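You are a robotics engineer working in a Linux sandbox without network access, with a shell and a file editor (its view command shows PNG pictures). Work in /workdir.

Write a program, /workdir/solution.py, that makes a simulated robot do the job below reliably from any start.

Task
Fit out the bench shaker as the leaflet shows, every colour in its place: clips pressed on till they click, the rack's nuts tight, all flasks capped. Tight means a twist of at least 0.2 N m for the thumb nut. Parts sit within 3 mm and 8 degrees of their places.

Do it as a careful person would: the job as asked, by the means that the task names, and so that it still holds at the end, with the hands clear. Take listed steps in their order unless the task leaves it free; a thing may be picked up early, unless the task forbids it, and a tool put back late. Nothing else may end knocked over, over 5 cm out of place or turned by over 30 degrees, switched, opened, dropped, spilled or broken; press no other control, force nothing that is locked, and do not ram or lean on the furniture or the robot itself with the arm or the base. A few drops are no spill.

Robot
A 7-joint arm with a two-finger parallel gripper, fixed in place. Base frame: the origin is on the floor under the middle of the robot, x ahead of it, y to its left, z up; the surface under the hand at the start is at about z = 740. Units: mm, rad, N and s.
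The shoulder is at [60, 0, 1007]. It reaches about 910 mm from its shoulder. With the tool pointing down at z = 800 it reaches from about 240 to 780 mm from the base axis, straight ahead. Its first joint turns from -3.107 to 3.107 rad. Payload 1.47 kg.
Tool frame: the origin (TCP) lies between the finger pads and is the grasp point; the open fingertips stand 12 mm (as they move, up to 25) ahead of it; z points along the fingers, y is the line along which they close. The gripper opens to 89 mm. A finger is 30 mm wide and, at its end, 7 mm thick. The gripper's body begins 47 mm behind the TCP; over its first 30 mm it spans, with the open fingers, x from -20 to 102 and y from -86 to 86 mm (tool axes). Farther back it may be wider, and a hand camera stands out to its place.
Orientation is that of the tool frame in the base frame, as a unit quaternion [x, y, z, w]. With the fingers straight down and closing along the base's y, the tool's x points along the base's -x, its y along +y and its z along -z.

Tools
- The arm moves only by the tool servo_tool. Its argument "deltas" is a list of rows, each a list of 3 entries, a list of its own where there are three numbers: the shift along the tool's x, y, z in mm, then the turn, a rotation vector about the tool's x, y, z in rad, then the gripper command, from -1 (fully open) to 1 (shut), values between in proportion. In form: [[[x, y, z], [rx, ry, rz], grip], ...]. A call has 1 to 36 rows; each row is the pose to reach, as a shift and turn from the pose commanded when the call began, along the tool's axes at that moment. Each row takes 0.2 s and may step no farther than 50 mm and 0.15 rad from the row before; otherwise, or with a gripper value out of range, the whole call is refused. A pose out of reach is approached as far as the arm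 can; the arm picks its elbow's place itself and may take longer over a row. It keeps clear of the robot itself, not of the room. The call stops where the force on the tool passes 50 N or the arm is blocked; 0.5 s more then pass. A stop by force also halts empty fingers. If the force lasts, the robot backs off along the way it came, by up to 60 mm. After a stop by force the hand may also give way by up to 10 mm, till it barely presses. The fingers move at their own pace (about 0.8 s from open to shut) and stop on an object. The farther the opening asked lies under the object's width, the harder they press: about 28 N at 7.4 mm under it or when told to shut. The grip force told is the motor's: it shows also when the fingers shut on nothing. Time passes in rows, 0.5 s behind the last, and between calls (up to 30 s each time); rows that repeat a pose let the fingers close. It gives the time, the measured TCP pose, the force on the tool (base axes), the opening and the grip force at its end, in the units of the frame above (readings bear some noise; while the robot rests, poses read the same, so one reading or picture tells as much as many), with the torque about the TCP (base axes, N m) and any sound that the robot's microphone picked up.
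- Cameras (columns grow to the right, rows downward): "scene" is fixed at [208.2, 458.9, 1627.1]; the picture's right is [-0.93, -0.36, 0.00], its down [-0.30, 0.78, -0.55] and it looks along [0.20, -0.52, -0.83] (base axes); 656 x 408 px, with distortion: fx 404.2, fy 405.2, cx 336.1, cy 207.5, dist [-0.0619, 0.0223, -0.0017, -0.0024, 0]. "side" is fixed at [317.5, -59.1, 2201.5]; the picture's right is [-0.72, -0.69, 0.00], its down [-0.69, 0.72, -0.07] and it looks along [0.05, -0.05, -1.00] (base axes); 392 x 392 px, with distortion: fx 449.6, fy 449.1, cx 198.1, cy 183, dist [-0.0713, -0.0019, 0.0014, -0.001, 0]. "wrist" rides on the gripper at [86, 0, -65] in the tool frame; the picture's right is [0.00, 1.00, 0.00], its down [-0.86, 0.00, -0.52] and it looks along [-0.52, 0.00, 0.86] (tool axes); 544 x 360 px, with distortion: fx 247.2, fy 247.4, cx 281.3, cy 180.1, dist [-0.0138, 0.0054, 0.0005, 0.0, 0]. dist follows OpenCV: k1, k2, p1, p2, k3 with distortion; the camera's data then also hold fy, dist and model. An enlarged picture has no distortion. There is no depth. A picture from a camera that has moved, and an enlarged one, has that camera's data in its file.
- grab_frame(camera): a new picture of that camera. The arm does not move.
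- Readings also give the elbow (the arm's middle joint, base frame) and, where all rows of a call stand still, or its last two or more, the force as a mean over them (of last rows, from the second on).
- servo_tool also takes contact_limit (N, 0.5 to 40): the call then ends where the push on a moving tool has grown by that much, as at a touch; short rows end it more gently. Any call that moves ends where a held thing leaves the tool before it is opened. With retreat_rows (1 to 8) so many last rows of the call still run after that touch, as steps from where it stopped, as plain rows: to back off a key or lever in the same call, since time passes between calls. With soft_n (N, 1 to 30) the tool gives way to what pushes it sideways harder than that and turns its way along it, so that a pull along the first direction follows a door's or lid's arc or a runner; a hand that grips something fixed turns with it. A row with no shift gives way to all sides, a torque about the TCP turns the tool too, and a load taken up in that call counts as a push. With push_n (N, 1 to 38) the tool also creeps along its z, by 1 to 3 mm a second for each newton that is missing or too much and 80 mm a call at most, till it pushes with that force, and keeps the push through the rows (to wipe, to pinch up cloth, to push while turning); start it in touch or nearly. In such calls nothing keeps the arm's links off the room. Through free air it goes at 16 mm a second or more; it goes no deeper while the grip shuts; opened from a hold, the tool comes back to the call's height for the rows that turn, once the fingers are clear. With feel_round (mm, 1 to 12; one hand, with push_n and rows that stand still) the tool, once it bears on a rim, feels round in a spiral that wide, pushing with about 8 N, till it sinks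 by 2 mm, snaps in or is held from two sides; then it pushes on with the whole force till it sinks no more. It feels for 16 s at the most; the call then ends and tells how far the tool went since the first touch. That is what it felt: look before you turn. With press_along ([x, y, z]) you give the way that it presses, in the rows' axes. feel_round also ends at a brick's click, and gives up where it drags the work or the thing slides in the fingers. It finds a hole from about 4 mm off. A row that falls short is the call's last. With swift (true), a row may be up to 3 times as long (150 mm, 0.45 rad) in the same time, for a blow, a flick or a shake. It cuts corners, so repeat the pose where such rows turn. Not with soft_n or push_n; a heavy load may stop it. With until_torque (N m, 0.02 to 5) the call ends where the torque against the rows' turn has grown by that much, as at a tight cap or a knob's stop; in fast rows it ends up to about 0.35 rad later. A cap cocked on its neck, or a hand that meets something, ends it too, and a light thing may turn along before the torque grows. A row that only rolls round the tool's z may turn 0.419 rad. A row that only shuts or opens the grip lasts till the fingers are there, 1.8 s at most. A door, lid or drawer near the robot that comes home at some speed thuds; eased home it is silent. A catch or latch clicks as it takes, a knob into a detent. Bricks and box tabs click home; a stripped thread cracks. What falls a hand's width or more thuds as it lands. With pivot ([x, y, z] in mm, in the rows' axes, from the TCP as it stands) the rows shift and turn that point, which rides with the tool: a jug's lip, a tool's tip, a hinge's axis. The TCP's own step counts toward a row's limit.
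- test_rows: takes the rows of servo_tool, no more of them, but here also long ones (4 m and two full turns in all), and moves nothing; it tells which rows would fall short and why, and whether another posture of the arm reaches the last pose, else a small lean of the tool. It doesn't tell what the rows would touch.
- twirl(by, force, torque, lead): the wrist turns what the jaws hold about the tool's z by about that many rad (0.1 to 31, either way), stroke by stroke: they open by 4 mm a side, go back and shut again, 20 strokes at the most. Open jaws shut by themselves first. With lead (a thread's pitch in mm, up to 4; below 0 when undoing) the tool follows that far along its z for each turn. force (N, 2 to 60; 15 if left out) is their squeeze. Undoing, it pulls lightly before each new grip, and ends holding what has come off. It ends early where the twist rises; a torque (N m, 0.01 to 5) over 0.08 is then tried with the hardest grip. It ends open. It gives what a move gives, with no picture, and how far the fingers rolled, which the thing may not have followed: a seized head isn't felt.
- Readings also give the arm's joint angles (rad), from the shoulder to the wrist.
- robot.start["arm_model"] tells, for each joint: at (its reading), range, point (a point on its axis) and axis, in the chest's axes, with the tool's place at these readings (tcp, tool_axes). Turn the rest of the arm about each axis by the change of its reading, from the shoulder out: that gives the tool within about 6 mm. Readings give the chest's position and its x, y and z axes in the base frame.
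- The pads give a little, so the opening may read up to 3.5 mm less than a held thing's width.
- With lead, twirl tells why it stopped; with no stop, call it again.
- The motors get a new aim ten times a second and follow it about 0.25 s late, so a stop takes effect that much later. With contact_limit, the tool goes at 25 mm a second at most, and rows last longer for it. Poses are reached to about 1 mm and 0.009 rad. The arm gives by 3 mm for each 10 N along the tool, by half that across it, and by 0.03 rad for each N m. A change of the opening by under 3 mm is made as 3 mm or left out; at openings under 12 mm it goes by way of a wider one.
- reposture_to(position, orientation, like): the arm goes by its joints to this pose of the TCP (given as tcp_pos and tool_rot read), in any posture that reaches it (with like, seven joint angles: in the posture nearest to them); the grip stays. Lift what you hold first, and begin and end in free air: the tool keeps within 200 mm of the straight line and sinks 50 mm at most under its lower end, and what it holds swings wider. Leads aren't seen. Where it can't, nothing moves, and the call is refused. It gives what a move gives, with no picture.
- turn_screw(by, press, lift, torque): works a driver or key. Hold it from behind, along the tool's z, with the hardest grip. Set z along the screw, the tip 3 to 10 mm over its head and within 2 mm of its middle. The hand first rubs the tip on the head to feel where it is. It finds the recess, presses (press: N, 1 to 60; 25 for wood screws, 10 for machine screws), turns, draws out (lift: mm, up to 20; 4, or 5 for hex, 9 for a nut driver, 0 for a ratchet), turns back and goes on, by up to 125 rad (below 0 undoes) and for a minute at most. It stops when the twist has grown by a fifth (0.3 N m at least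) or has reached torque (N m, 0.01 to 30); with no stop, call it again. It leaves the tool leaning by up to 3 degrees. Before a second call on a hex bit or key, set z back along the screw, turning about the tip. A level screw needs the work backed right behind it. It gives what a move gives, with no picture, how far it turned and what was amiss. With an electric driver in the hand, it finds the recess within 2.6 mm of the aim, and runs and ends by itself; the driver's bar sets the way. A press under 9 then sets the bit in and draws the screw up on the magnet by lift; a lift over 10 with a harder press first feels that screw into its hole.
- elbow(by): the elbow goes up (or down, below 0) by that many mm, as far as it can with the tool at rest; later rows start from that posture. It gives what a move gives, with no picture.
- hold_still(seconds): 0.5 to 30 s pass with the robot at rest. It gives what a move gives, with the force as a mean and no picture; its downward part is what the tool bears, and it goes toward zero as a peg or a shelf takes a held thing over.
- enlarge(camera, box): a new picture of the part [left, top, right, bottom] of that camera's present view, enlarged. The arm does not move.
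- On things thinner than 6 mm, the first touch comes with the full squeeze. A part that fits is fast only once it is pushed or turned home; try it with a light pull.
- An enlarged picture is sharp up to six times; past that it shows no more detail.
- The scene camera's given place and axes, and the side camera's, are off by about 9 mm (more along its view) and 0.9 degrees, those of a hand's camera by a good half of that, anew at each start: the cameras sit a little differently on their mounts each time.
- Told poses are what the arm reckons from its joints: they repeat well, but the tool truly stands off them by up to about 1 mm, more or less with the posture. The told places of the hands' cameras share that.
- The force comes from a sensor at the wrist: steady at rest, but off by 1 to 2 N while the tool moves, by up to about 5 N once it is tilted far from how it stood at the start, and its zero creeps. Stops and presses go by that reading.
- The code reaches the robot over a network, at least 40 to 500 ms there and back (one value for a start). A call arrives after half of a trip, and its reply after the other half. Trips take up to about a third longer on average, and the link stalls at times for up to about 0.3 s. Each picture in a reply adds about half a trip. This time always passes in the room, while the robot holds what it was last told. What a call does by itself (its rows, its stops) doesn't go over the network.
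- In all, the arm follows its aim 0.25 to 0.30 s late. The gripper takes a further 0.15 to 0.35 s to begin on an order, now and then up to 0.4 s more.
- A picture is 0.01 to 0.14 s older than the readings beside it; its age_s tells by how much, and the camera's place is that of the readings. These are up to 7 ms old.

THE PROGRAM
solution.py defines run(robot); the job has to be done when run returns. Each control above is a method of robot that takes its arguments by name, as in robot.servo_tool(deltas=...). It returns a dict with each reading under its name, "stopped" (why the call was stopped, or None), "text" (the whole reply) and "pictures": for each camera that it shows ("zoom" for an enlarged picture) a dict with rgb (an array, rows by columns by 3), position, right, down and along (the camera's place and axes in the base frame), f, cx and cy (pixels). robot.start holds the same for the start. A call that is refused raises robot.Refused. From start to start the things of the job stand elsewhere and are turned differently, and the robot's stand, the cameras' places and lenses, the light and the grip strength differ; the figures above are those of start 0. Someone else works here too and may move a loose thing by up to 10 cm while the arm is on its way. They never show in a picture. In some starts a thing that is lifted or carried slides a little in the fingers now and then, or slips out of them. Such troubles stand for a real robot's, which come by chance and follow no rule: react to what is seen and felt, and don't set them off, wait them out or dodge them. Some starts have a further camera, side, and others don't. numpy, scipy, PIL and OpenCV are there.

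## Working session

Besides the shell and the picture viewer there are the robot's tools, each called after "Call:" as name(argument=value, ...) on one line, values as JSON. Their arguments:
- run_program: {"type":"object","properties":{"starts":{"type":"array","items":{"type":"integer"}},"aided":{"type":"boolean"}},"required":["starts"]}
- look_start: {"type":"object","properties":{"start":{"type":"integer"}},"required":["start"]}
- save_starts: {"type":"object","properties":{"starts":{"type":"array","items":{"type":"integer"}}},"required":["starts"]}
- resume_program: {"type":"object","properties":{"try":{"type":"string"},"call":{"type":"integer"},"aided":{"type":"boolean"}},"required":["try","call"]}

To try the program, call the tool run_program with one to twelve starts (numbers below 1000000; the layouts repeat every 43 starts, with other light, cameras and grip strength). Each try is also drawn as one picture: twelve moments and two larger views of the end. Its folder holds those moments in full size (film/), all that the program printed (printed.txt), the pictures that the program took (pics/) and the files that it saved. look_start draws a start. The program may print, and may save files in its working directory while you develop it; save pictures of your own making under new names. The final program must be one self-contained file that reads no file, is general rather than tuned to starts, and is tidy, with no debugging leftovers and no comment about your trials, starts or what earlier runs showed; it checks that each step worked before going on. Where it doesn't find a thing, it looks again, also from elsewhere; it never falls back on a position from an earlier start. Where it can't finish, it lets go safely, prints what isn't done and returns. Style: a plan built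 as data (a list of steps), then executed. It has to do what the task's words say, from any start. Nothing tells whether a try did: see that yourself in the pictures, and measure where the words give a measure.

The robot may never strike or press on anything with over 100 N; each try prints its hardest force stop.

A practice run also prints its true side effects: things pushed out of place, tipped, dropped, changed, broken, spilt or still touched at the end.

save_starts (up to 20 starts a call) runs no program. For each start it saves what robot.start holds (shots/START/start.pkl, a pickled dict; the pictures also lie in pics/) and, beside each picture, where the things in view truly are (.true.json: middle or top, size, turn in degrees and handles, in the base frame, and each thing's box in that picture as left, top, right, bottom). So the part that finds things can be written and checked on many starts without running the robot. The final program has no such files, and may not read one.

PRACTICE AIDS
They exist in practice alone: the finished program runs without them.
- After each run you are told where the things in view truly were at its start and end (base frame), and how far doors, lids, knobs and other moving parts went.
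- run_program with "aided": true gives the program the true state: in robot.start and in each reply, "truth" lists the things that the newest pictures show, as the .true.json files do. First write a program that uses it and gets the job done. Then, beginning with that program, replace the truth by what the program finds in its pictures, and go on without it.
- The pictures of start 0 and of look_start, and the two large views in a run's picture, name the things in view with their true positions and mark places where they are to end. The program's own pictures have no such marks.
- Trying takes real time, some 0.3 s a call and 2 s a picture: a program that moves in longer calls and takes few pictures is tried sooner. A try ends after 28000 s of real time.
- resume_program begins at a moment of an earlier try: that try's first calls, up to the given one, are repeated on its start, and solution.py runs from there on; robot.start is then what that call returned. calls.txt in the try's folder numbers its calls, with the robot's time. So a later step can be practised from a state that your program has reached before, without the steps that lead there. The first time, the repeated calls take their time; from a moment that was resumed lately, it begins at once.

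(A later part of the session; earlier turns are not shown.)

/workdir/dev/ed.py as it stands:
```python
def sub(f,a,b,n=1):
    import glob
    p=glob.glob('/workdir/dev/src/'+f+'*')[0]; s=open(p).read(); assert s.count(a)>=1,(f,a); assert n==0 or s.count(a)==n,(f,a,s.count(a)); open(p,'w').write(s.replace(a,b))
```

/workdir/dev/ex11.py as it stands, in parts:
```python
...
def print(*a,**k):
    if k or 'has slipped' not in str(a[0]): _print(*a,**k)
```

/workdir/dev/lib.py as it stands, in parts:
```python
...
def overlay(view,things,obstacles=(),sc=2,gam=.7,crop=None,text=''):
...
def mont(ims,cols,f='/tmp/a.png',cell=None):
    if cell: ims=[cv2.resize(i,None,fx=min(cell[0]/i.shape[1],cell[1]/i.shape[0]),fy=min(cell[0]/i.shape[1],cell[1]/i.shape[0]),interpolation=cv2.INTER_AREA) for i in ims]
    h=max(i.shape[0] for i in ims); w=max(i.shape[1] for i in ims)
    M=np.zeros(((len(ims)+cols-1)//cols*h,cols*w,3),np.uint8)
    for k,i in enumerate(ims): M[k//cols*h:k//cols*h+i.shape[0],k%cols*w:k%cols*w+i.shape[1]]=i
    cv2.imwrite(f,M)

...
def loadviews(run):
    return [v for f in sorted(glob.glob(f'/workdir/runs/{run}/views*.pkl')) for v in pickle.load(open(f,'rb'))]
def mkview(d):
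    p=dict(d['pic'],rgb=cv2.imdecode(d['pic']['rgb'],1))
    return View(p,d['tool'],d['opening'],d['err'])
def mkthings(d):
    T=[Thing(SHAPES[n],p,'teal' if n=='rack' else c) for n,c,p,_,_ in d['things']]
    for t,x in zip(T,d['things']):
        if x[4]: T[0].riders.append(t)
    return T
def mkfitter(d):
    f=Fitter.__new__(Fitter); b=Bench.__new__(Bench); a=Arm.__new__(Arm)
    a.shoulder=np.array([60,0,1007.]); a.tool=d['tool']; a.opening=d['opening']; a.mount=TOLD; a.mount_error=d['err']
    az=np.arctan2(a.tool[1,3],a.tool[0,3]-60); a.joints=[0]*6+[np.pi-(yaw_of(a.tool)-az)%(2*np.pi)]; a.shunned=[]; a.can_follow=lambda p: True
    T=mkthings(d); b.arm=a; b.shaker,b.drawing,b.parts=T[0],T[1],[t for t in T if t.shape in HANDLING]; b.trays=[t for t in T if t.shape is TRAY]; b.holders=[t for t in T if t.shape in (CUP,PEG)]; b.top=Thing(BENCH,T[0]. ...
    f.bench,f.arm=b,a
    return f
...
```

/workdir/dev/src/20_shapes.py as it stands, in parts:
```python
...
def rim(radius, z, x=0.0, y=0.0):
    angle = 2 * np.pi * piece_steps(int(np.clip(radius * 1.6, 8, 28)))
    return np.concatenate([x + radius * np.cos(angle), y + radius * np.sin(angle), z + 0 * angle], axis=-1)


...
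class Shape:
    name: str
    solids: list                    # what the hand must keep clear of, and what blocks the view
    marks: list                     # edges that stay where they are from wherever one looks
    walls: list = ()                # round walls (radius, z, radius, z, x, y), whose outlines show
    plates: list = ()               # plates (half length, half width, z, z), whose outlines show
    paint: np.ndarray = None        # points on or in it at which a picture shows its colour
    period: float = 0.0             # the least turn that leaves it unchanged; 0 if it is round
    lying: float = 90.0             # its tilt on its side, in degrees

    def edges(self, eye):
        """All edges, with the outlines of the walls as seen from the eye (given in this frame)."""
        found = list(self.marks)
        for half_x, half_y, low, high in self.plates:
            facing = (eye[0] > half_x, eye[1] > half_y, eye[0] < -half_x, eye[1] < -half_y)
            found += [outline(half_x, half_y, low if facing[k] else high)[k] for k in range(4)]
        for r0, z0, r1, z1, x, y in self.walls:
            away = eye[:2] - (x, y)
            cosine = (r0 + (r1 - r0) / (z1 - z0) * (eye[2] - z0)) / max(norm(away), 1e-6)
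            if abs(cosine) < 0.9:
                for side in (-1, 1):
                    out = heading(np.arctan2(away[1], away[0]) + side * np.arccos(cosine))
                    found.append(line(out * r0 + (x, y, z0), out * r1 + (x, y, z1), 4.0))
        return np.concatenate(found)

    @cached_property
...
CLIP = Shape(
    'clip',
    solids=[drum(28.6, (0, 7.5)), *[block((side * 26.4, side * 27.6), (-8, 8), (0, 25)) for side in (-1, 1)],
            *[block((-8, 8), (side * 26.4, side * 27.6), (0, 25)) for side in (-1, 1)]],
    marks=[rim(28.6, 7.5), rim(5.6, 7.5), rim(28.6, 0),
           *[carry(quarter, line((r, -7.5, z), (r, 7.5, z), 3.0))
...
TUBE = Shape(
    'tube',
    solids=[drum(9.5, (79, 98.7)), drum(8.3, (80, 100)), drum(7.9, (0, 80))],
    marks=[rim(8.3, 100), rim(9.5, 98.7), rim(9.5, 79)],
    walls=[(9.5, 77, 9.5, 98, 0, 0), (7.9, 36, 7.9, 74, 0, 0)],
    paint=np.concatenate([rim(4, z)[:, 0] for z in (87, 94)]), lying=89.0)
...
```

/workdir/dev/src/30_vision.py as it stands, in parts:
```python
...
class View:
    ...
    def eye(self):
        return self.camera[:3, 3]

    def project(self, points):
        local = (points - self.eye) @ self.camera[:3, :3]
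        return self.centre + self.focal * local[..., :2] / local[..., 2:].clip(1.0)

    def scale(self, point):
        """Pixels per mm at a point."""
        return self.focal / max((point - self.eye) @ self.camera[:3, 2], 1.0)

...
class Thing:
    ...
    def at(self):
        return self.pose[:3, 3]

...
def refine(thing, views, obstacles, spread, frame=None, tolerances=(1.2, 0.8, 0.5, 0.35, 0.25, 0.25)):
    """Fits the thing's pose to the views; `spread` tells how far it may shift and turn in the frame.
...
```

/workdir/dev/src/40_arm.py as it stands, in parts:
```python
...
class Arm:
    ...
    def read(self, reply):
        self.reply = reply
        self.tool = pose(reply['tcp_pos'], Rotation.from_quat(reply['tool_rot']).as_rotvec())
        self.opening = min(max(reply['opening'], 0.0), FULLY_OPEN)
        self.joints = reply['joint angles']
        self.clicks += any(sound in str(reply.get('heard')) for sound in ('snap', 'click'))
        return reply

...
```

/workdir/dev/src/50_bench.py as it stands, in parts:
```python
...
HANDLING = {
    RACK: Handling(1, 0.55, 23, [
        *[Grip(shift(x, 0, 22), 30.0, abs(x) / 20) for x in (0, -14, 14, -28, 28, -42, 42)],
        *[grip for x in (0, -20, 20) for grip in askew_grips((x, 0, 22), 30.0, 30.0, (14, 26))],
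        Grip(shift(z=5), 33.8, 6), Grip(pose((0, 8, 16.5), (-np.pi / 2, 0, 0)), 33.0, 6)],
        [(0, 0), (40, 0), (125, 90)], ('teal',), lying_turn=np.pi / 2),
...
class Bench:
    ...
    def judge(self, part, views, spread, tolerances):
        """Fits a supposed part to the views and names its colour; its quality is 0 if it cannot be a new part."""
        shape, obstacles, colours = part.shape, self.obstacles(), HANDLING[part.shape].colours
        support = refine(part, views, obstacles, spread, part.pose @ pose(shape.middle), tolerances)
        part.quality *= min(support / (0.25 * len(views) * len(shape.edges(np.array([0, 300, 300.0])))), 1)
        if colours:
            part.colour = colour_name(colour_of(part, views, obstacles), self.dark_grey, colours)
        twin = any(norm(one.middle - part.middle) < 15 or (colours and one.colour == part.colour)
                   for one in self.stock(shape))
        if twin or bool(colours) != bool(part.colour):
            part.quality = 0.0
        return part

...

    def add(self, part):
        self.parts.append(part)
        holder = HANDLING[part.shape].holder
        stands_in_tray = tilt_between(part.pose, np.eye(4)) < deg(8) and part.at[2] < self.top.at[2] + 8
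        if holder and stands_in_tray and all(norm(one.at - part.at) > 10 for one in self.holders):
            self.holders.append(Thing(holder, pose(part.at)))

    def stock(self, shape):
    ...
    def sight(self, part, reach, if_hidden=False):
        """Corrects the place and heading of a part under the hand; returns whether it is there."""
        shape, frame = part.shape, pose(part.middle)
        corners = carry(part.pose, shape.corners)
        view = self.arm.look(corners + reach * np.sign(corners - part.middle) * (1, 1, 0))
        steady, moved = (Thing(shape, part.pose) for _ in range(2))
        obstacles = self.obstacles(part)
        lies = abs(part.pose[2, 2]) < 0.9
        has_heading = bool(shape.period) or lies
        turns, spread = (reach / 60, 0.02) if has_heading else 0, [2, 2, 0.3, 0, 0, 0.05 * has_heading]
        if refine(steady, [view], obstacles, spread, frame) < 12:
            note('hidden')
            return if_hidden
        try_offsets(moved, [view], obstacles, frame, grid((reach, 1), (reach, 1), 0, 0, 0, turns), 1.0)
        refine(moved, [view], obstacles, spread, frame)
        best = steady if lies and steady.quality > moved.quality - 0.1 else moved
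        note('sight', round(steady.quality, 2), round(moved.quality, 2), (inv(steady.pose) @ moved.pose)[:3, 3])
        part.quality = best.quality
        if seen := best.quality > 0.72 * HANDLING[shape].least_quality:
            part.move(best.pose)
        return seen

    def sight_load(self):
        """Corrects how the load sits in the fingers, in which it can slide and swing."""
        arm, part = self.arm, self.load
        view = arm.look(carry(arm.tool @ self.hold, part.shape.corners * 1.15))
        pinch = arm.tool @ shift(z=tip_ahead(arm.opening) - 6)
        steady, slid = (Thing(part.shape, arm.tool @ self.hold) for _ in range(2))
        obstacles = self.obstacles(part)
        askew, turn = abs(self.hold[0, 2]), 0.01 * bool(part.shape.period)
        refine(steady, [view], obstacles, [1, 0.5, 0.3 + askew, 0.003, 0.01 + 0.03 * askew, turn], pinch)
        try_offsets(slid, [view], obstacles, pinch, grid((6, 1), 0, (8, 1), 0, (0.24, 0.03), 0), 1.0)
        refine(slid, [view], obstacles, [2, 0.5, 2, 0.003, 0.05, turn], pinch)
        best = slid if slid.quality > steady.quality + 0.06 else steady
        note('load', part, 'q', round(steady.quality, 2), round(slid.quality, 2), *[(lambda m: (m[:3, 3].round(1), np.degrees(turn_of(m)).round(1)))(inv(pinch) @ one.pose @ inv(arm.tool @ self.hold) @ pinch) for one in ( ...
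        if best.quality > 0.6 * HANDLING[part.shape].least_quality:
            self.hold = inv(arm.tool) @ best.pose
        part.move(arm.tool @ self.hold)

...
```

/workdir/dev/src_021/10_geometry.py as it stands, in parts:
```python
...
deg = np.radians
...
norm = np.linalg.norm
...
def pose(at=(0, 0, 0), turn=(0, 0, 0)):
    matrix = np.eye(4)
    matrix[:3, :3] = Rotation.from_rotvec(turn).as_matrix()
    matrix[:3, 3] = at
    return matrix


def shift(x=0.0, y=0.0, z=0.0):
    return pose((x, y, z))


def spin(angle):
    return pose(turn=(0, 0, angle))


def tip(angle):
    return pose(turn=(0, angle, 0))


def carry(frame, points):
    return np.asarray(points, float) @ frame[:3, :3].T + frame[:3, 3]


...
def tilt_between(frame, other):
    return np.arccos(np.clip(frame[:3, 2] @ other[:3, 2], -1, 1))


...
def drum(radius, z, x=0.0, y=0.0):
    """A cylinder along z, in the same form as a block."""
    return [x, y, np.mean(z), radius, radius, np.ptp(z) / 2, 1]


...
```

```bash
cd /workdir; grep -n -B12 -A12 TROUBLE runs/022_start119/log.txt | cut -c1-250; echo; grep -n -B36 -A40 TROUBLE runs/022_start121/log.txt | cut -c1-250
```

```text
98-[677 #176 v49] pressed [ 1.26 -0.09 -0.37] [-4.9, 0.5, 23.9]
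99-[680 #177 v49]     servo_tool {'push_n': 32, 'soft_n': 4}  snap [468.7, 17.0, 846.1] F [-3.5, -0.5, 31.8] op 0.0 []
100-[680 #177 v49] pressed [ 0.86 -0.09 -1.47] [-3.5, -0.5, 31.8]
101-[684 #179 v49] risen [ 1.06 -0.09 55.13] [-0.9, -0.1, -0.3]
102-[684 #179 v49] ===== mount the clip
103-[684 #179 v49] move clip cost 0.4 lean -0.0 gcost 0.0 firm jaw 13 from [129.   0.  -0.  -0.] to [98.  0. -0.  0.] place [-42.  39.   2.] tilt 0.0
104-[692 #184 v50] sight 0.87 0.87 [-0.  0. -0.]
105-[692 #184 v50] hover clip q 0.87 off [-0.52  1.19  0.06] 
106-[698 #187 v51] sight 0.55 0.45 [-0.19  4.78 -0.41]
107-[698 #187 v51] low clip q 0.45 off [-0.27  3.93  0.07] tool off [ 3.87 -0.65 -0.29]
108-[725 #201 v55] fallen [('clip', 0.9, [554.0, -408.0, 757.0], 0), ('clip', 0.41, [555.0, -409.0, 748.0], 171), ('clip', 0.28, [556.0, -411.0, 765.0], 92), ('clip', 0.24, [575.0, -422.0, 769.0], 94)]
109-[725 #201 v55] found clip 0.9 [ 553.79 -408.2   756.85] tilt 0 
110:[725 #201 v55] TROUBLE the fingers have not got round the clip
111-[756 #210 v58] survey q 0.84
112-[756 #210 v58] ===== mount the clip
113-[756 #210 v58] move clip cost 0.8 lean -0.0 gcost 0.0 firm jaw 13 from [312.   0.   0.   0.] to [278.  -0.   0.  -0.] place [-42.  39.   2.] tilt 0.0
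114-[768 #216 v59] sight 0.89 0.89 [0. 0. 0.]
115-[768 #216 v59] hover clip q 0.89 off [ 0.22 -0.38 -0.37] 
116-[773 #219 v60] sight 0.74 0.65 [-0.21  0.52  0.42]
117-[773 #219 v60] low clip q 0.65 off [-0.01  0.24  0.56] tool off [-0.65  0.21  0.73]
118-[775 #220 v60] grip 59.6 27.7 [-1.5, 0.1, -0.1]
119-[796 #224 v61] load clip q 0.85 0.85 (array([0. , 0.3, 0.2]), array([-0.1, -0. ,  0.2])) (array([-0. ,  0.3,  0.2]), array([-0.1, -0.1,  0.1]))
120-[796 #225 v62] shaker q 0.87 moved [0.48 0.2  0.15] 0.01
121-[796 #225 v62] off [ 0.14  0.2  18.91]
122-[801 #227 v62]     servo_tool {'contact_limit': 8.0} stopped in row 14: the force on the tool changed by as much   [467.9, -62.0, 851.1] F [-0.8, 0.3, 0.1] op 59.6 []

156-[827 #246 v61] placed clip q 0.79 off [-0.03 -1.06  0.12] 
157-[827 #246 v61] ===== press the clip
158-[832 #250 v62] sight 0.75 0.75 [ 0.  0. -0.]
159-[832 #250 v62] over clip lean 0 q 0.75 off [-0.43 -0.05  0.1 ]
160-[837 #252 v62]     servo_tool {'contact_limit': 4} stopped in row 10: the force on the tool changed by as much   [591.9, 213.1, 848.2] F [0.2, 0.1, 0.9] op 0.0 []
161-[837 #252 v62] touch [0.89 0.21 0.41]
162-[840 #253 v62]     servo_tool {'push_n': 24, 'soft_n': 4}   [592.1, 213.1, 847.9] F [-3.0, -2.2, 23.6] op 0.0 []
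163-[840 #253 v62] pressed [1.09 0.21 0.11] [-3.0, -2.2, 23.6]
164-[842 #254 v62]     servo_tool {'push_n': 32, 'soft_n': 4}  snap [591.8, 212.7, 847.0] F [-3.7, -1.7, 32.8] op 0.0 []
165-[842 #254 v62] pressed [ 0.79 -0.19 -0.79] [-3.7, -1.7, 32.8]
166-[846 #256 v62] risen [-0.81 -0.69 52.11] [0.0, 0.3, 0.6]
167-[846 #256 v62] ===== mount the black tube
168-[846 #256 v62] move black tube cost 0.0 lean -0.0 gcost 0.0 firm jaw 13 from [290.  -0.  -0.   0.] to [284.  -0.   0.  -0.] place [ 52.  -56.    5.5] tilt 0.0
169-[854 #261 v63] sight 0.64 0.64 [0. 0. 0.]
170-[854 #261 v63] hover black tube q 0.64 off [ 0.04  0.14 -0.29] 
171-[859 #264 v64] sight 0.64 0.64 [0. 0. 0.]
172-[859 #264 v64] low black tube q 0.64 off [ 0.05 -0.16  0.11] tool off [-0.11 -0.03  0.71]
173-[861 #265 v64] grip 18.4 27.6 [0.1, 0.2, 0.4]
174-[886 #270 v65] load black tube q 0.44 0.51 (array([-0.3,  0.2, -0.1]), array([ 0.2, -0.6,  0. ])) (array([-1.7,  0.3,  1.6]), array([0.2, 6.6, 0. ]))
175-[886 #271 v66] shaker q 0.81 moved [ 0.11 -0.48  0.24] 0.11
176-[886 #271 v66] off [-9.31  0.53 37.65]
177-[888 #273 v67] load black tube q 0.47 0.49 (array([ 0.5,  0. , -0.5]), array([ 0.1, -0.2, -0. ])) (array([ 1.9,  0. , -1.8]), array([ 0.1, -7.7, -0. ]))
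178-[888 #274 v68] shaker q 0.8 moved [-0.01 -0.27  0.25] 0.06
179-[888 #274 v68] off [ 0.01 -0.04 33.67]
180-[892 #276 v68]     servo_tool {'contact_limit': 8.0} stopped in row 7: the force on the tool changed by as much a  [612.5, 324.6, 948.4] F [-0.3, 0.1, 1.3] op 18.4 []
181-[893 #277 v68] down [ 0.43  0.58 26.3 ] [0.2, 0.1, 0.6] [-0.01, 0.06, -0.04]
182-[894 #279 v69] load black tube q 0.5 0.52 (array([ 0.2,  0. , -0.2]), array([ 0.1, -0.1, -0. ])) (array([ 1.4, -0. , -1.4]), array([-0.1, -7.4,  0. ]))
183-[894 #280 v70] shaker q 0.81 moved [-0.13  0.48  0.13] -0.05
184-[894 #280 v70] off [-0.84 -0.12 38.96]
185-[898 #282 v70]     servo_tool {'contact_limit': 8.0} stopped in row 7: the force on the tool changed by as much a  [612.0, 323.8, 948.4] F [-0.2, 0.5, 1.0] op 18.4 []
186-[899 #283 v70] down [-0.37 -0.5  26.41] [0.0, 0.3, 0.6] [-0.03, 0.07, -0.03]
187-[901 #285 v71] load black tube q 0.45 0.5 (array([ 0.1, -0. , -0.1]), array([ 0. , -0.1, -0. ])) (array([ 1. ,  0. , -1.2]), array([-0.1, -7.3,  0. ]))
188-[901 #286 v72] shaker q 0.81 moved [-0.1  -0.15  0.09] -0.0
189-[901 #286 v72] off [-0.29  0.21 38.23]
190-[904 #288 v72]     servo_tool {'contact_limit': 8.0} stopped in row 7: the force on the tool changed by as much a  [612.4, 324.1, 948.2] F [0.2, 0.3, 1.0] op 18.4 []
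191-[906 #289 v72] down [ 0.14 -0.08 26.2 ] [0.1, 0.4, 0.7] [-0.03, 0.05, -0.05]
192:[907 #290 v72] TROUBLE the black tube does not go down into its place
193-[908 #291 v72] ASIDE black tube [613.98 321.91 858.7 ]
194-[908 #291 v72] move black tube cost 11.7 lean -6.0 gcost 0.0 firm jaw None from [284.  -0.  -6.   0.] to [290.  -0.  -6.   0.] place [-118.59  314.28  -69.67] tilt 0.0
195-[934 #297 v73] load black tube q 0.47 0.45 (array([ 0.3,  0.1, -0.1]), array([-0. ,  0.4,  0. ])) (array([ 0.7, -0.1, -0.9]), array([-0. , -7.2,  0. ]))
196-[934 #297 v73] off [-1.08  0.62 39.51]
197-[935 #299 v74] load black tube q 0.45 0.45 (array([ 0.1, -0. , -0. ]), array([-0. ,  0.2,  0. ])) (array([ 0.1, -0. , -0. ]), array([-0. ,  0.2,  0. ]))
198-[935 #299 v74] off [ 0.11  0.56 33.42]
199-[938 #301 v74]     servo_tool {'contact_limit': 8.0} stopped in row 3: the force on the tool changed by as much a  [230.4, 466.0, 879.2] F [0.2, 0.4, 0.4] op 18.4 []
200-[939 #302 v74] down [-0.1  -0.12 32.4 ] [0.0, 0.5, 0.4] [-0.04, 0.07, -0.04]
201-[940 #304 v75] load black tube q 0.46 0.46 (array([-0.1, -0.1, -0. ]), array([ 0.1, -0. , -0. ])) (array([-0. , -0.1, -0.1]), array([ 0.1, -0. , -0. ]))
202-[940 #304 v75] off [-0.03 -0.73 39.18]
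203-[943 #306 v75]     servo_tool {'contact_limit': 8.0} stopped in row 3: the force on the tool changed by as much a  [230.6, 466.5, 878.9] F [0.3, 0.1, 0.6] op 18.4 []
204-[944 #307 v75] down [ 0.15  0.54 32.35] [0.0, 0.3, 0.5] [-0.03, 0.06, -0.04]
205-[946 #309 v76] load black tube q 0.46 0.46 (array([ 0.,  0., -0.]), array([ 0.,  0., -0.])) (array([ 0.1,  0. , -0. ]), array([ 0. ,  0.1, -0. ]))
206-[946 #309 v76] off [-0.05 -0.44 39.09]
207-[948 #311 v76]     servo_tool {'contact_limit': 8.0} stopped in row 3: the force on the tool changed by as much a  [230.5, 466.8, 879.0] F [-0.1, 0.0, 0.8] op 18.4 []
208-[949 #312 v76] down [ 0.02  0.89 32.36] [0.1, 0.1, 0.3] [-0.01, 0.08, -0.04]
209-[952 #314 v76]     servo_tool {'contact_limit': 4} stopped in row 5: the force on the tool changed by as much a  [230.4, 465.8, 879.1] F [-0.5, -0.6, 3.5] op 18.4 []
210-[954 #315 v76]     servo_tool {}  thud [230.3, 465.7, 879.0] F [0.1, 0.3, 0.4] op 25.2 []
211-[978 #328 v80] fallen [('black tube', 0.18, [217.0, 486.0, 772.0], 117), ('black tube', 0.17, [231.0, 467.0, 828.0], 177), ('black tube', 0.16, [225.0, 486.0, 825.0], 13), ('orange tube', 0.0, [217.0, 480.0, 774.0], 113)]
212-[1012 #340 v84] fallen [('black tube', 0.56, [167.0, 466.0, 753.0], 88), ('black tube', 0.55, [167.0, 466.0, 753.0], 88), ('black tube', 0.53, [166.0, 464.0, 749.0], 83), ('black tube', 0.47, [165.0, 474.0, 750.0], 85)]
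213-[1060 #352 v88] fallen [('black tube', 0.59, [166.0, 465.0, 754.0], 89), ('black tube', 0.59, [166.0, 465.0, 754.0], 89), ('black tube', 0.58, [166.0, 465.0, 752.0], 87), ('black tube', 0.38, [165.0, 473.0, 754.0], 89)]
214-[1060 #352 v88] found black tube 0.59 [165.93 465.38 753.64] tilt 89 
215-[1090 #361 v91] survey q 0.75
216-[1090 #361 v91] ===== mount the black tube
217-[1090 #361 v91] move black tube cost 39.0 lean 55.0 gcost 12 firm jaw 13 from [282.  -0. -34.   0.] to [179.  -0.  55.  -0.] place [ 52.  -56.    5.5] tilt 0.0
218-[1100 #366 v92] sight 0.69 0.56 [-0.05 -1.59  0.11]
219-[1100 #366 v92] hover black tube q 0.69 off [ 0.26 -0.64  0.11] 
220-[1105 #369 v93] sight 0.5 0.51 [ 0.   -0.   -0.02]
221-[1105 #369 v93] low black tube q 0.5 off [-0.69  0.48  0.75] tool off [-0.12 -0.56  0.96]
222-[1106 #370 v93] grip 15.9 27.8 [0.7, 0.4, 0.8]
223-[1138 #376 v94] load black tube q 0.71 0.71 (array([0.2, 0.5, 0.1]), array([0.1, 0. , 0. ])) (array([0.2, 0.5, 0.1]), array([0.1, 0. , 0. ]))
224-[1138 #377 v95] shaker q 0.82 moved [ 0.12 -1.97 -0.05] 0.16
225-[1138 #377 v95] off [-0.78  1.94 39.6 ]
226-[1140 #379 v96] load black tube q 0.71 0.71 (array([-0., -0.,  0.]), array([ 0.1, -0. ,  0. ])) (array([-0., -0.,  0.]), array([ 0.1, -0. ,  0. ]))
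227-[1140 #380 v97] shaker q 0.81 moved [ 0.03  0.18 -0.13] 0.08
228-[1140 #380 v97] off [-0.16 -0.37 32.83]
229-[1147 #382 v97]     servo_tool {'contact_limit': 8.0} stopped in row 22: the force on the tool changed by as much   [595.0, 312.9, 888.0] F [0.1, 0.2, 1.6] op 15.9 []
230-[1148 #383 v97] down [-0.13 -0.39  0.63] [0.1, 0.2, 0.8] [-0.02, 0.07, -0.05]
231-[1151 #386 v98] sight 0.76 0.76 [ 0. -0. -0.]
232-[1151 #386 v98] placed black tube q 0.76 off [ 0.38 -0.27  0.2 ] 
```

View /workdir/runs/022_start121/film.png

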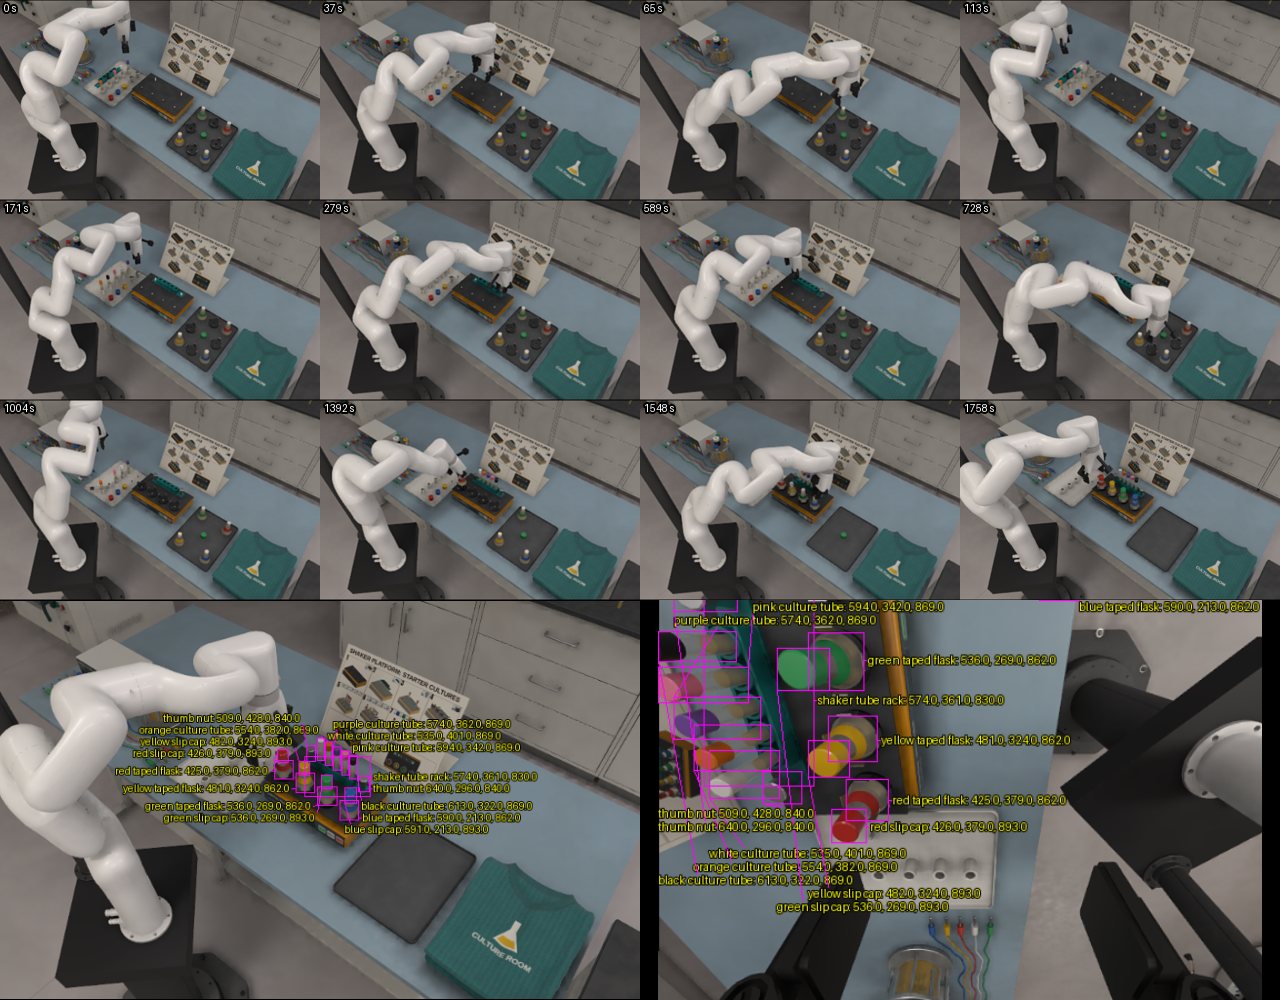

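```bash
cd /workdir && cat > /tmp/v1.py <<'E'
exec(open('/workdir/dev/lib.py').read())
V=loadviews('022_start121')
ims=[]
for i in (65,69):
    d=V[i]; v=mkview(d)
    ims.append(overlay(v,[],sc=1.5,text=str(i)))
    for n,c,p,q,r in d['fits']: ims.append(overlay(v,[Thing(TUBE,p)],sc=1.5,text=f'{q:.2f}'))
V=loadviews('022_start119'); d=V[51]; v=mkview(d); ims.append(overlay(v,[],sc=1.5))
for n,c,p,q,r in d['fits']: ims.append(overlay(v,[Thing(CLIP,p)],sc=1.5,text=f'{q:.2f}'))
mont(ims,3,cell=(660,440))
E
python3 /tmp/v1.py; grep -h "load .* tube" runs/022*/log.txt runs/01[67]*/log.txt | awk '{print $5,$8,$9}' | sort | awk '{a[$1]=a[$1]" "$2"/"$3} END{for(k in a) print k,a[k]}' | sed 's/0\././g'
```

```text
orange  .51/.51 .52/.52 .54/.55 .56/.57 .6/.6 .61/.61 .61/.61 .61/.61 .66/.64 .66/.65 .66/.66 .66/.66 .66/.66 .66/.66 .67/.66 .67/.66 .67/.67 .67/.67 .68/.68 .7/.7 .71/.71 .71/.71 .72/.72 .72/.73 .74/.74 .75/.75 .75/.75 .77/.77
purple  .51/.53 .57/.57 .58/.57 .6/.6 .61/.6 .62/.61 .62/.62 .62/.62 .62/.62 .62/.62 .63/.63 .64/.63 .65/.65 .65/.65 .67/.66 .67/.67 .67/.67 .68/.68 .69/.7 .69/.7 .7/.7 .7/.7 .7/.7 .7/.71 .71/.71 .73/.73 .74/.74 .74/.74
white  .45/.45 .49/.48 .49/.49 .52/.52 .52/.52 .53/.53 .54/.53 .54/.53 .54/.54 .55/.55 .56/.51 .57/.56 .57/.57 .57/.57 .59/.58 .59/.59 .59/.59 .6/.6 .61/.61 .61/.61 .63/.47 .63/.62 .63/.64 .68/.68 .69/.69
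pink  .49/.49 .57/.57 .57/.59 .58/.58 .58/.6 .58/.62 .59/.58 .59/.6 .6/.6 .6/.6 .6/.64 .61/.61 .61/.61 .62/.62 .64/.63 .65/.65 .65/.65 .66/.65 .66/.65 .67/.67 .7/.7 .73/.56 .75/.66
black  .44/.51 .45/.45 .45/.5 .46/.46 .46/.46 .47/.45 .47/.49 .5/.52 .54/.54 .54/.54 .55/.56 .57/.59 .59/.59 .59/.6 .6/.6 .6/.6 .61/.61 .61/.61 .62/.62 .62/.62 .62/.62 .62/.63 .62/.64 .63/.62 .64/.65 .66/.64 .67/.66 .67/.67 .69/.65 .69/.69 .71/.71 .71/.71 .72/.73
```

View /tmp/a.png

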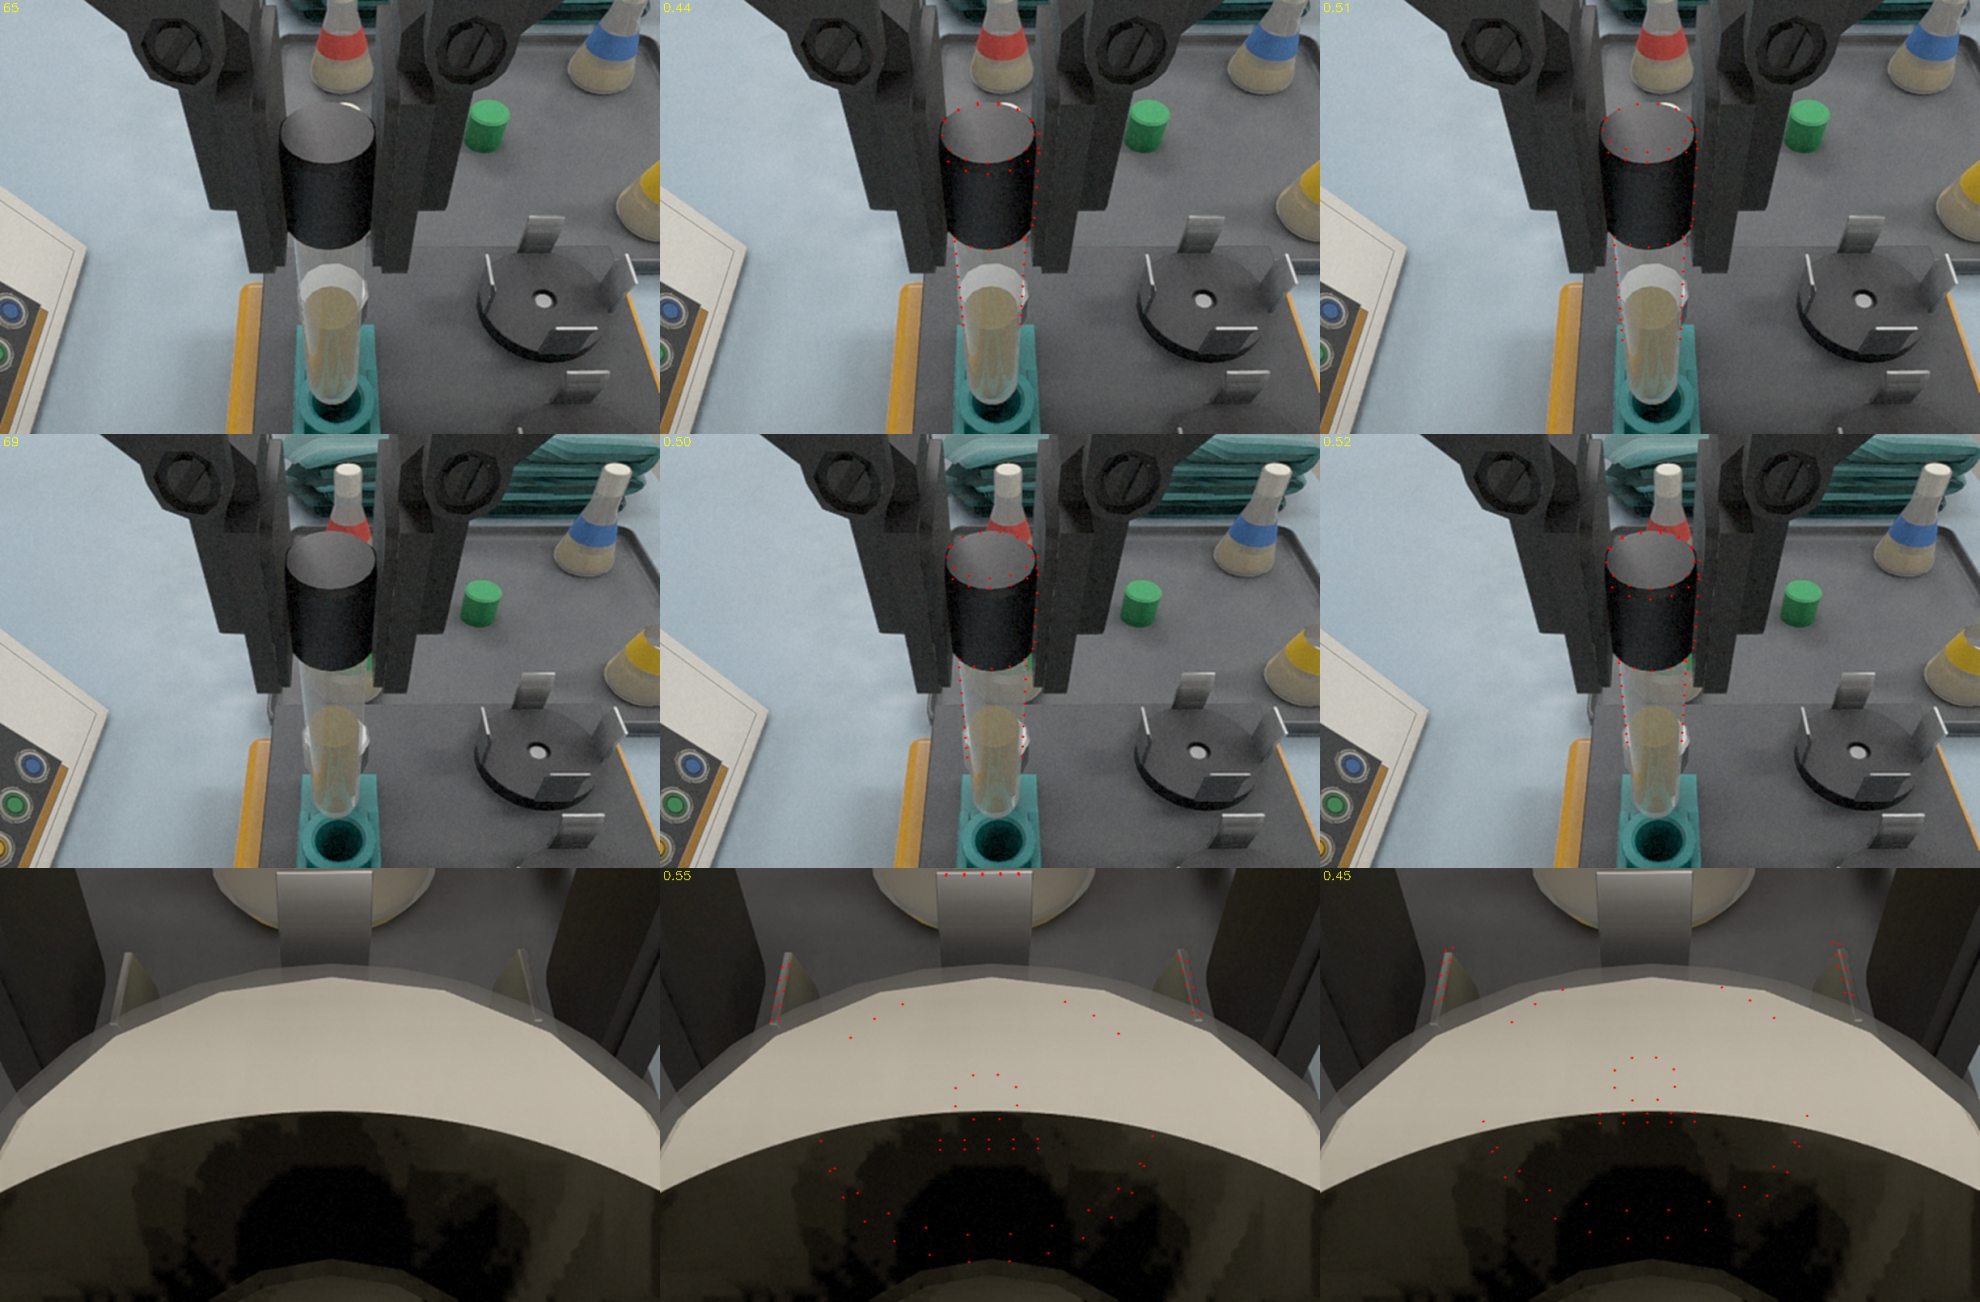

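```bash
cd /workdir && cat > /tmp/e3.py <<'E'
exec(open('/workdir/dev/ed.py').read())
sub('20',"""    paint: np.ndarray = None""","""    dome: float = 0.0               # the radius of a round bottom, whose outline shows
    paint: np.ndarray = None""")
sub('20',"""        return np.concatenate(found)
""","""        if self.dome:
            sight = eye - (0, 0, self.dome)
            frame = shift(z=self.dome) @ spin(np.arctan2(sight[1], sight[0])) @ tip(np.arccos(sight[2] / norm(sight)))
            circle = carry(frame, rim(2 * self.dome, 0) / 2)
            found.append(circle[circle[:, 2, 2] < self.dome])
        return np.concatenate(found)
""")
sub('20',"drum(7.9, (0, 80))],","drum(7.9, (7, 80)), drum(5.6, (2.3, 8)), drum(1, (0, 8))],")
sub('20',"(7.9, 36, 7.9, 74, 0, 0)],","(7.9, 36, 7.9, 74, 0, 0)], dome=7.9,")
sub('50',"best = steady if lies and steady.quality > moved.quality - 0.1 else moved","best = moved if moved.quality > steady.quality + (0.1 if lies else -0.02) else steady")
E
python3 /tmp/e3.py; cat > /tmp/v1.py <<'E'
exec(open('/workdir/dev/lib.py').read())
ims=[]
def add(d,t):
    v=mkview(d); c=v.project(carry(t.pose,(0,0,14))); r=24*v.scale(t.at); sc=200/r
    im=overlay(v,[t],sc=sc); 
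    if v.camera[2,1]>0: im=im[::-1,::-1]
    im=cv2.copyMakeBorder(im,200,200,200,200,0); x,y=(c*sc).astype(int)+200; ims.append(im[y-200:y+200,x-200:x+200])
V=loadviews('022_start121')
for i,k in ((65,0),(69,1),(92,0),(94,0),(96,0)): add(V[i],Thing(TUBE,V[i]['fits'][k][2]))
t=[x for x in mkthings(V[89]) if str(x)=='black tube'][0]
for i in (85,86,87): add(V[i],t)
V=loadviews('021_start65'); t=[x for x in mkthings(V[162]) if str(x)=='orange tube'][0]
for i in (158,159,160,161): add(V[i],t)
mont([i for i in ims if i.size],4)
E
python3 /tmp/v1.py
```

```text
(no output)
```

View /tmp/a.png

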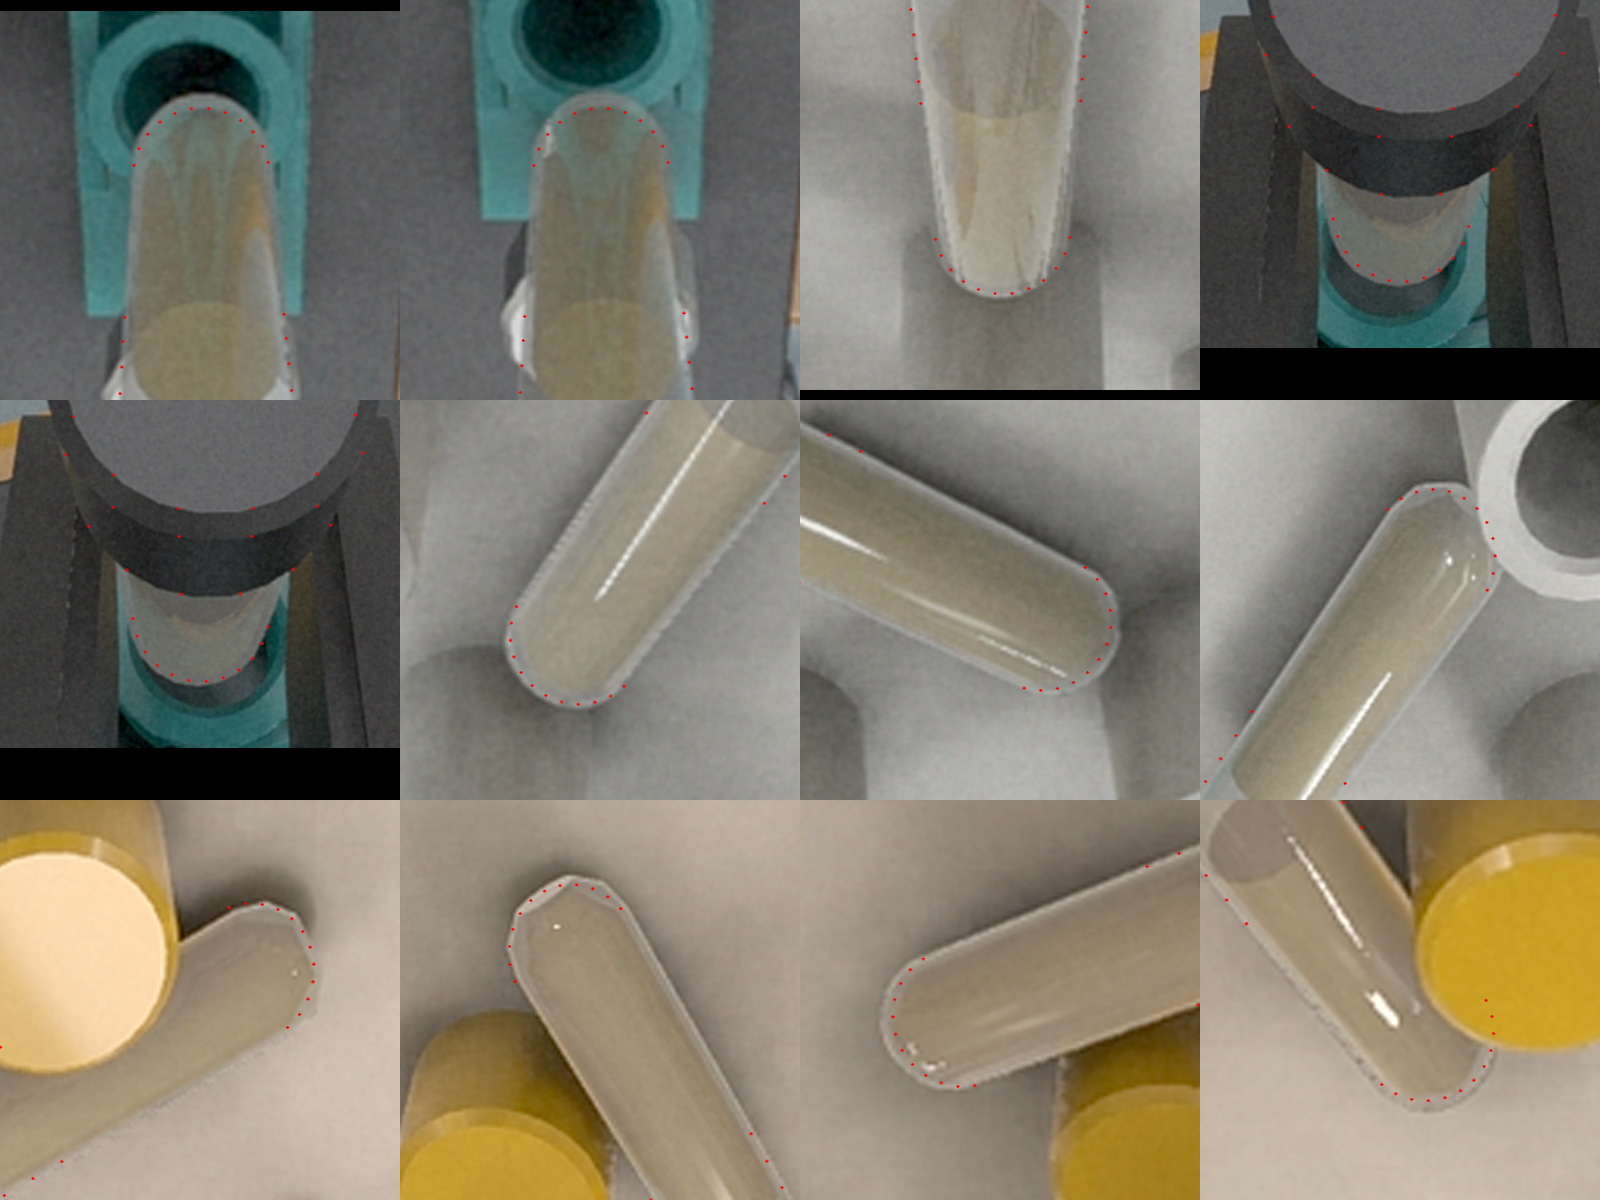

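```bash
cd /workdir && cat > /tmp/e4.py <<'E'
exec(open('/workdir/dev/ed.py').read())
sub('20',"    dome: float = 0.0               # the radius of a round bottom, whose outline shows","    domes: list = ()                # round bottoms (radius, z of the centre), whose outlines show")
sub('20',"""        if self.dome:
            sight = eye - (0, 0, self.dome)
            frame = shift(z=self.dome) @ spin(np.arctan2(sight[1], sight[0])) @ tip(np.arccos(sight[2] / norm(sight)))
            circle = carry(frame, rim(2 * self.dome, 0) / 2)
            found.append(circle[circle[:, 2, 2] < self.dome])
""","""        for radius, z in self.domes:
            sight = eye - (0, 0, z)
            frame = shift(z=z) @ spin(np.arctan2(sight[1], sight[0])) @ tip(np.arccos(sight[2] / norm(sight)))
            circle = carry(frame, rim(2 * radius, 0) / 2)
            found.append(circle[circle[:, 2, 2] < z])
""")
sub('20',"dome=7.9,","domes=[(7.9, 7.0)],")
sub('50',"""        support = refine(part, views, obstacles, spread, part.pose @ pose(shape.middle), tolerances)
""","""        obstacles += [holder.body for holder in self.holder_of(part)]
        support = refine(part, views, obstacles, spread, part.pose @ pose(shape.middle), tolerances)
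""")
sub('50',"""    def add(self, part):
        self.parts.append(part)
        holder = HANDLING[part.shape].holder
        stands_in_tray = tilt_between(part.pose, np.eye(4)) < deg(8) and part.at[2] < self.top.at[2] + 8
        if holder and stands_in_tray and all(norm(one.at - part.at) > 10 for one in self.holders):
            self.holders.append(Thing(holder, pose(part.at)))
""","""    def holder_of(self, part):
        \"\"\"Yields the cup or peg that a part standing in a tray implies, unless it is known already.\"\"\"
        holder = HANDLING[part.shape].holder
        stands_in_tray = tilt_between(part.pose, np.eye(4)) < deg(8) and part.at[2] < self.top.at[2] + 8
        if holder and stands_in_tray and all(norm(one.at - part.at) > 10 for one in self.holders):
            yield Thing(holder, pose(part.at))

    def add(self, part):
        self.parts.append(part)
        self.holders += list(self.holder_of(part))
""")
E
python3 /tmp/e4.py; cat > dev/t13.py <<'E'
exec(open('/workdir/dev/lib.py').read())
# regression of sight_load() on recorded first views of each carry
import re
N=[]
def note(*a): N.append(a)
kind=sys.argv[1]
for run in sys.argv[2:]:
    run=run.strip('/').split('/')[-1]
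    V=loadviews(run); out=[]
    for i,d in enumerate(V):
        if not d['by'].startswith('sight_load') or not d['fits'] or d['fits'][0][0]!=kind or V[i-1]['by'].startswith('sight_'): continue
        f=mkfitter(d); b=f.bench; v=mkview(d); b.arm.look=lambda p=None: v
        N.clear(); h=b.hold; b.sight_load(); a=N[0]; m=(b.hold-h)[:3,3]
        out.append(f"{i}{b.load.colour[:2]} {a[3]:.2f}/{a[4]:.2f} {a[5][1][1]:.0f}/{a[6][1][1]:.0f} {m[0]:.1f}".replace('0.','.'))
    print(run[:3]+run[9:],' | '.join(out),flush=True)
E
(timeout 550 python3 dev/t13.py tube runs/022* > /tmp/o1.txt 2>&1 &  timeout 550 python3 dev/t13.py tube runs/016* runs/017* runs/021_start6[3-7] > /tmp/o2.txt 2>&1; wait); cat /tmp/o1.txt /tmp/o2.txt
```

```text
022111 63bl .70/.64 1/-1 .7 | 68pi .66/.65 0/0 -.2 | 73pu .62/.61 0/0 -.0 | 82or .66/.65 -0/-0 -.5 | 87wh .57/.57 -0/-0 -.4
022113 69bl .63/.63 1/1 1.3 | 74pi .60/.60 -0/-0 .2 | 79pu .60/.60 0/0 .5 | 84or .61/.61 -0/-0 -.1 | 91wh .52/.52 -0/-0 .6
022114 61bl .67/.67 0/0 .1 | 70pi .66/.65 -0/-0 -.2 | 75pu .64/.63 0/0 .2 | 80or .70/.70 -0/-0 -.3 | 85wh .57/.56 -0/0 -.2
022115 70bl .61/.62 0/7 1.3 | 75pi .60/.64 -0/0 -.2 | 82pu .70/.70 -0/-0 .2 | 87or .66/.66 -0/-0 .6 | 96wh .61/.61 0/-0 .4
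022117 65bl .69/.69 0/1 1.0 | 70pi .67/.67 0/0 .0 | 75pu .65/.65 -0/-0 .0 | 82or .71/.71 -0/-0 .2 | 87wh .59/.59 0/0 1.1
022118 69bl .70/.67 0/0 .9 | 74pi .64/.63 0/0 .1 | 79pu .69/.70 0/1 .7 | 86or .72/.72 -0/-0 -.1 | 91wh .63/.62 -0/-0 -.6
022119 79bl .60/.59 1/8 1.1 | 84pi .61/.59 1/9 .7 | 89pu .53/.60 -0/8 9.6 | 94or .57/.58 0/0 .5 | 101wh .57/.57 0/4 .6
022121 65bl .50/.50 0/0 .1 | 94bl .76/.76 -0/-0 -.0 | 101pi .57/.57 -0/-0 -.8 | 108pu .58/.57 -0/-0 -.4 | 115or .67/.66 -0/-0 -.5 | 120wh .59/.58 0/0 -.2
01610 68bl .71/.70 0/7 1.2 | 73pi .65/.65 -0/-0 -.1 | 78pu .65/.65 -0/-0 -.4 | 87or .68/.68 0/0 .2 | 92wh .55/.55 0/0 .5
01618 66bl .64/.63 0/0 .3 | 73pi .57/.59 -0/-0 .5 | 82pu .72/.69 0/-0 -.3 | 89or .66/.64 -0/-0 -1.1 | 94wh .45/.45 0/-0 -1.5
01626 63bl .72/.72 0/0 .2 | 68pi .73/.65 0/-0 -.1 | 73pu .73/.73 0/0 -.0 | 78or .77/.77 -0/-0 -.3 | 83wh .56/.51 0/3 .2
0163 
01715 
01730 63bl .76/.76 0/0 .7 | 68pi .73/.56 -0/3 -.4 | 73pu .74/.74 -0/-0 -.1 | 78or .74/.74 -0/-0 .2 | 87wh .63/.47 -0/-7 -.3
01734 84bl .73/.73 0/0 .9 | 89pi .70/.70 0/0 .3 | 94pu .70/.71 -0/-0 -.6 | 101or .72/.73 -0/-0 -.3 | 106wh .63/.64 -0/-0 .2
01742 
0175 
0176 69bl .66/.68 0/8 .9 | 74pi .58/.58 -0/-0 -.2 | 79pu .62/.62 0/0 -.3 | 86or .67/.67 -0/-0 -.6 | 95wh .54/.53 -0/0 -.1
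02163 124bl .35/.69 0/-1 -.9 | 131pi .65/.64 -0/0 -.3 | 150pu .62/.62 1/-4 .6 | 155or .67/.67 0/0 .7 | 170wh .65/.65 0/0 -.6 | 177wh .76/.76 -0/-0 -.6
02164 87bl .66/.67 1/7 1.9 | 94pi .62/.63 -0/0 .4 | 117pu .68/.72 1/1 .4 | 124pu .78/.78 -1/-1 .1 | 129or .63/.64 -0/-0 .2 | 253wh .84/.81 -1/-1 .2
02165 110bl .68/.68 1/1 1.3 | 125pi .78/.79 -1/-1 1.0 | 132pi .83/.83 0/0 .3 | 149pu .78/.74 -0/-7 .3 | 210wh .69/.68 -2/-3 -.2 | 217wh .84/.84 0/0 -.1
02166 75bl .71/.70 1/0 .7 | 90pi .78/.78 -0/-0 -.3 | 107pu .47/.50 -0/3 -.0 | 112or .62/.63 1/1 .5 | 117wh .60/.55 0/7 .3
02167 116bl .62/.61 1/1 1.2 | 131pu .58/.58 0/1 1.0 | 136or .64/.64 0/0 .2 | 151wh .59/.66 -0/-6 -3.7
```

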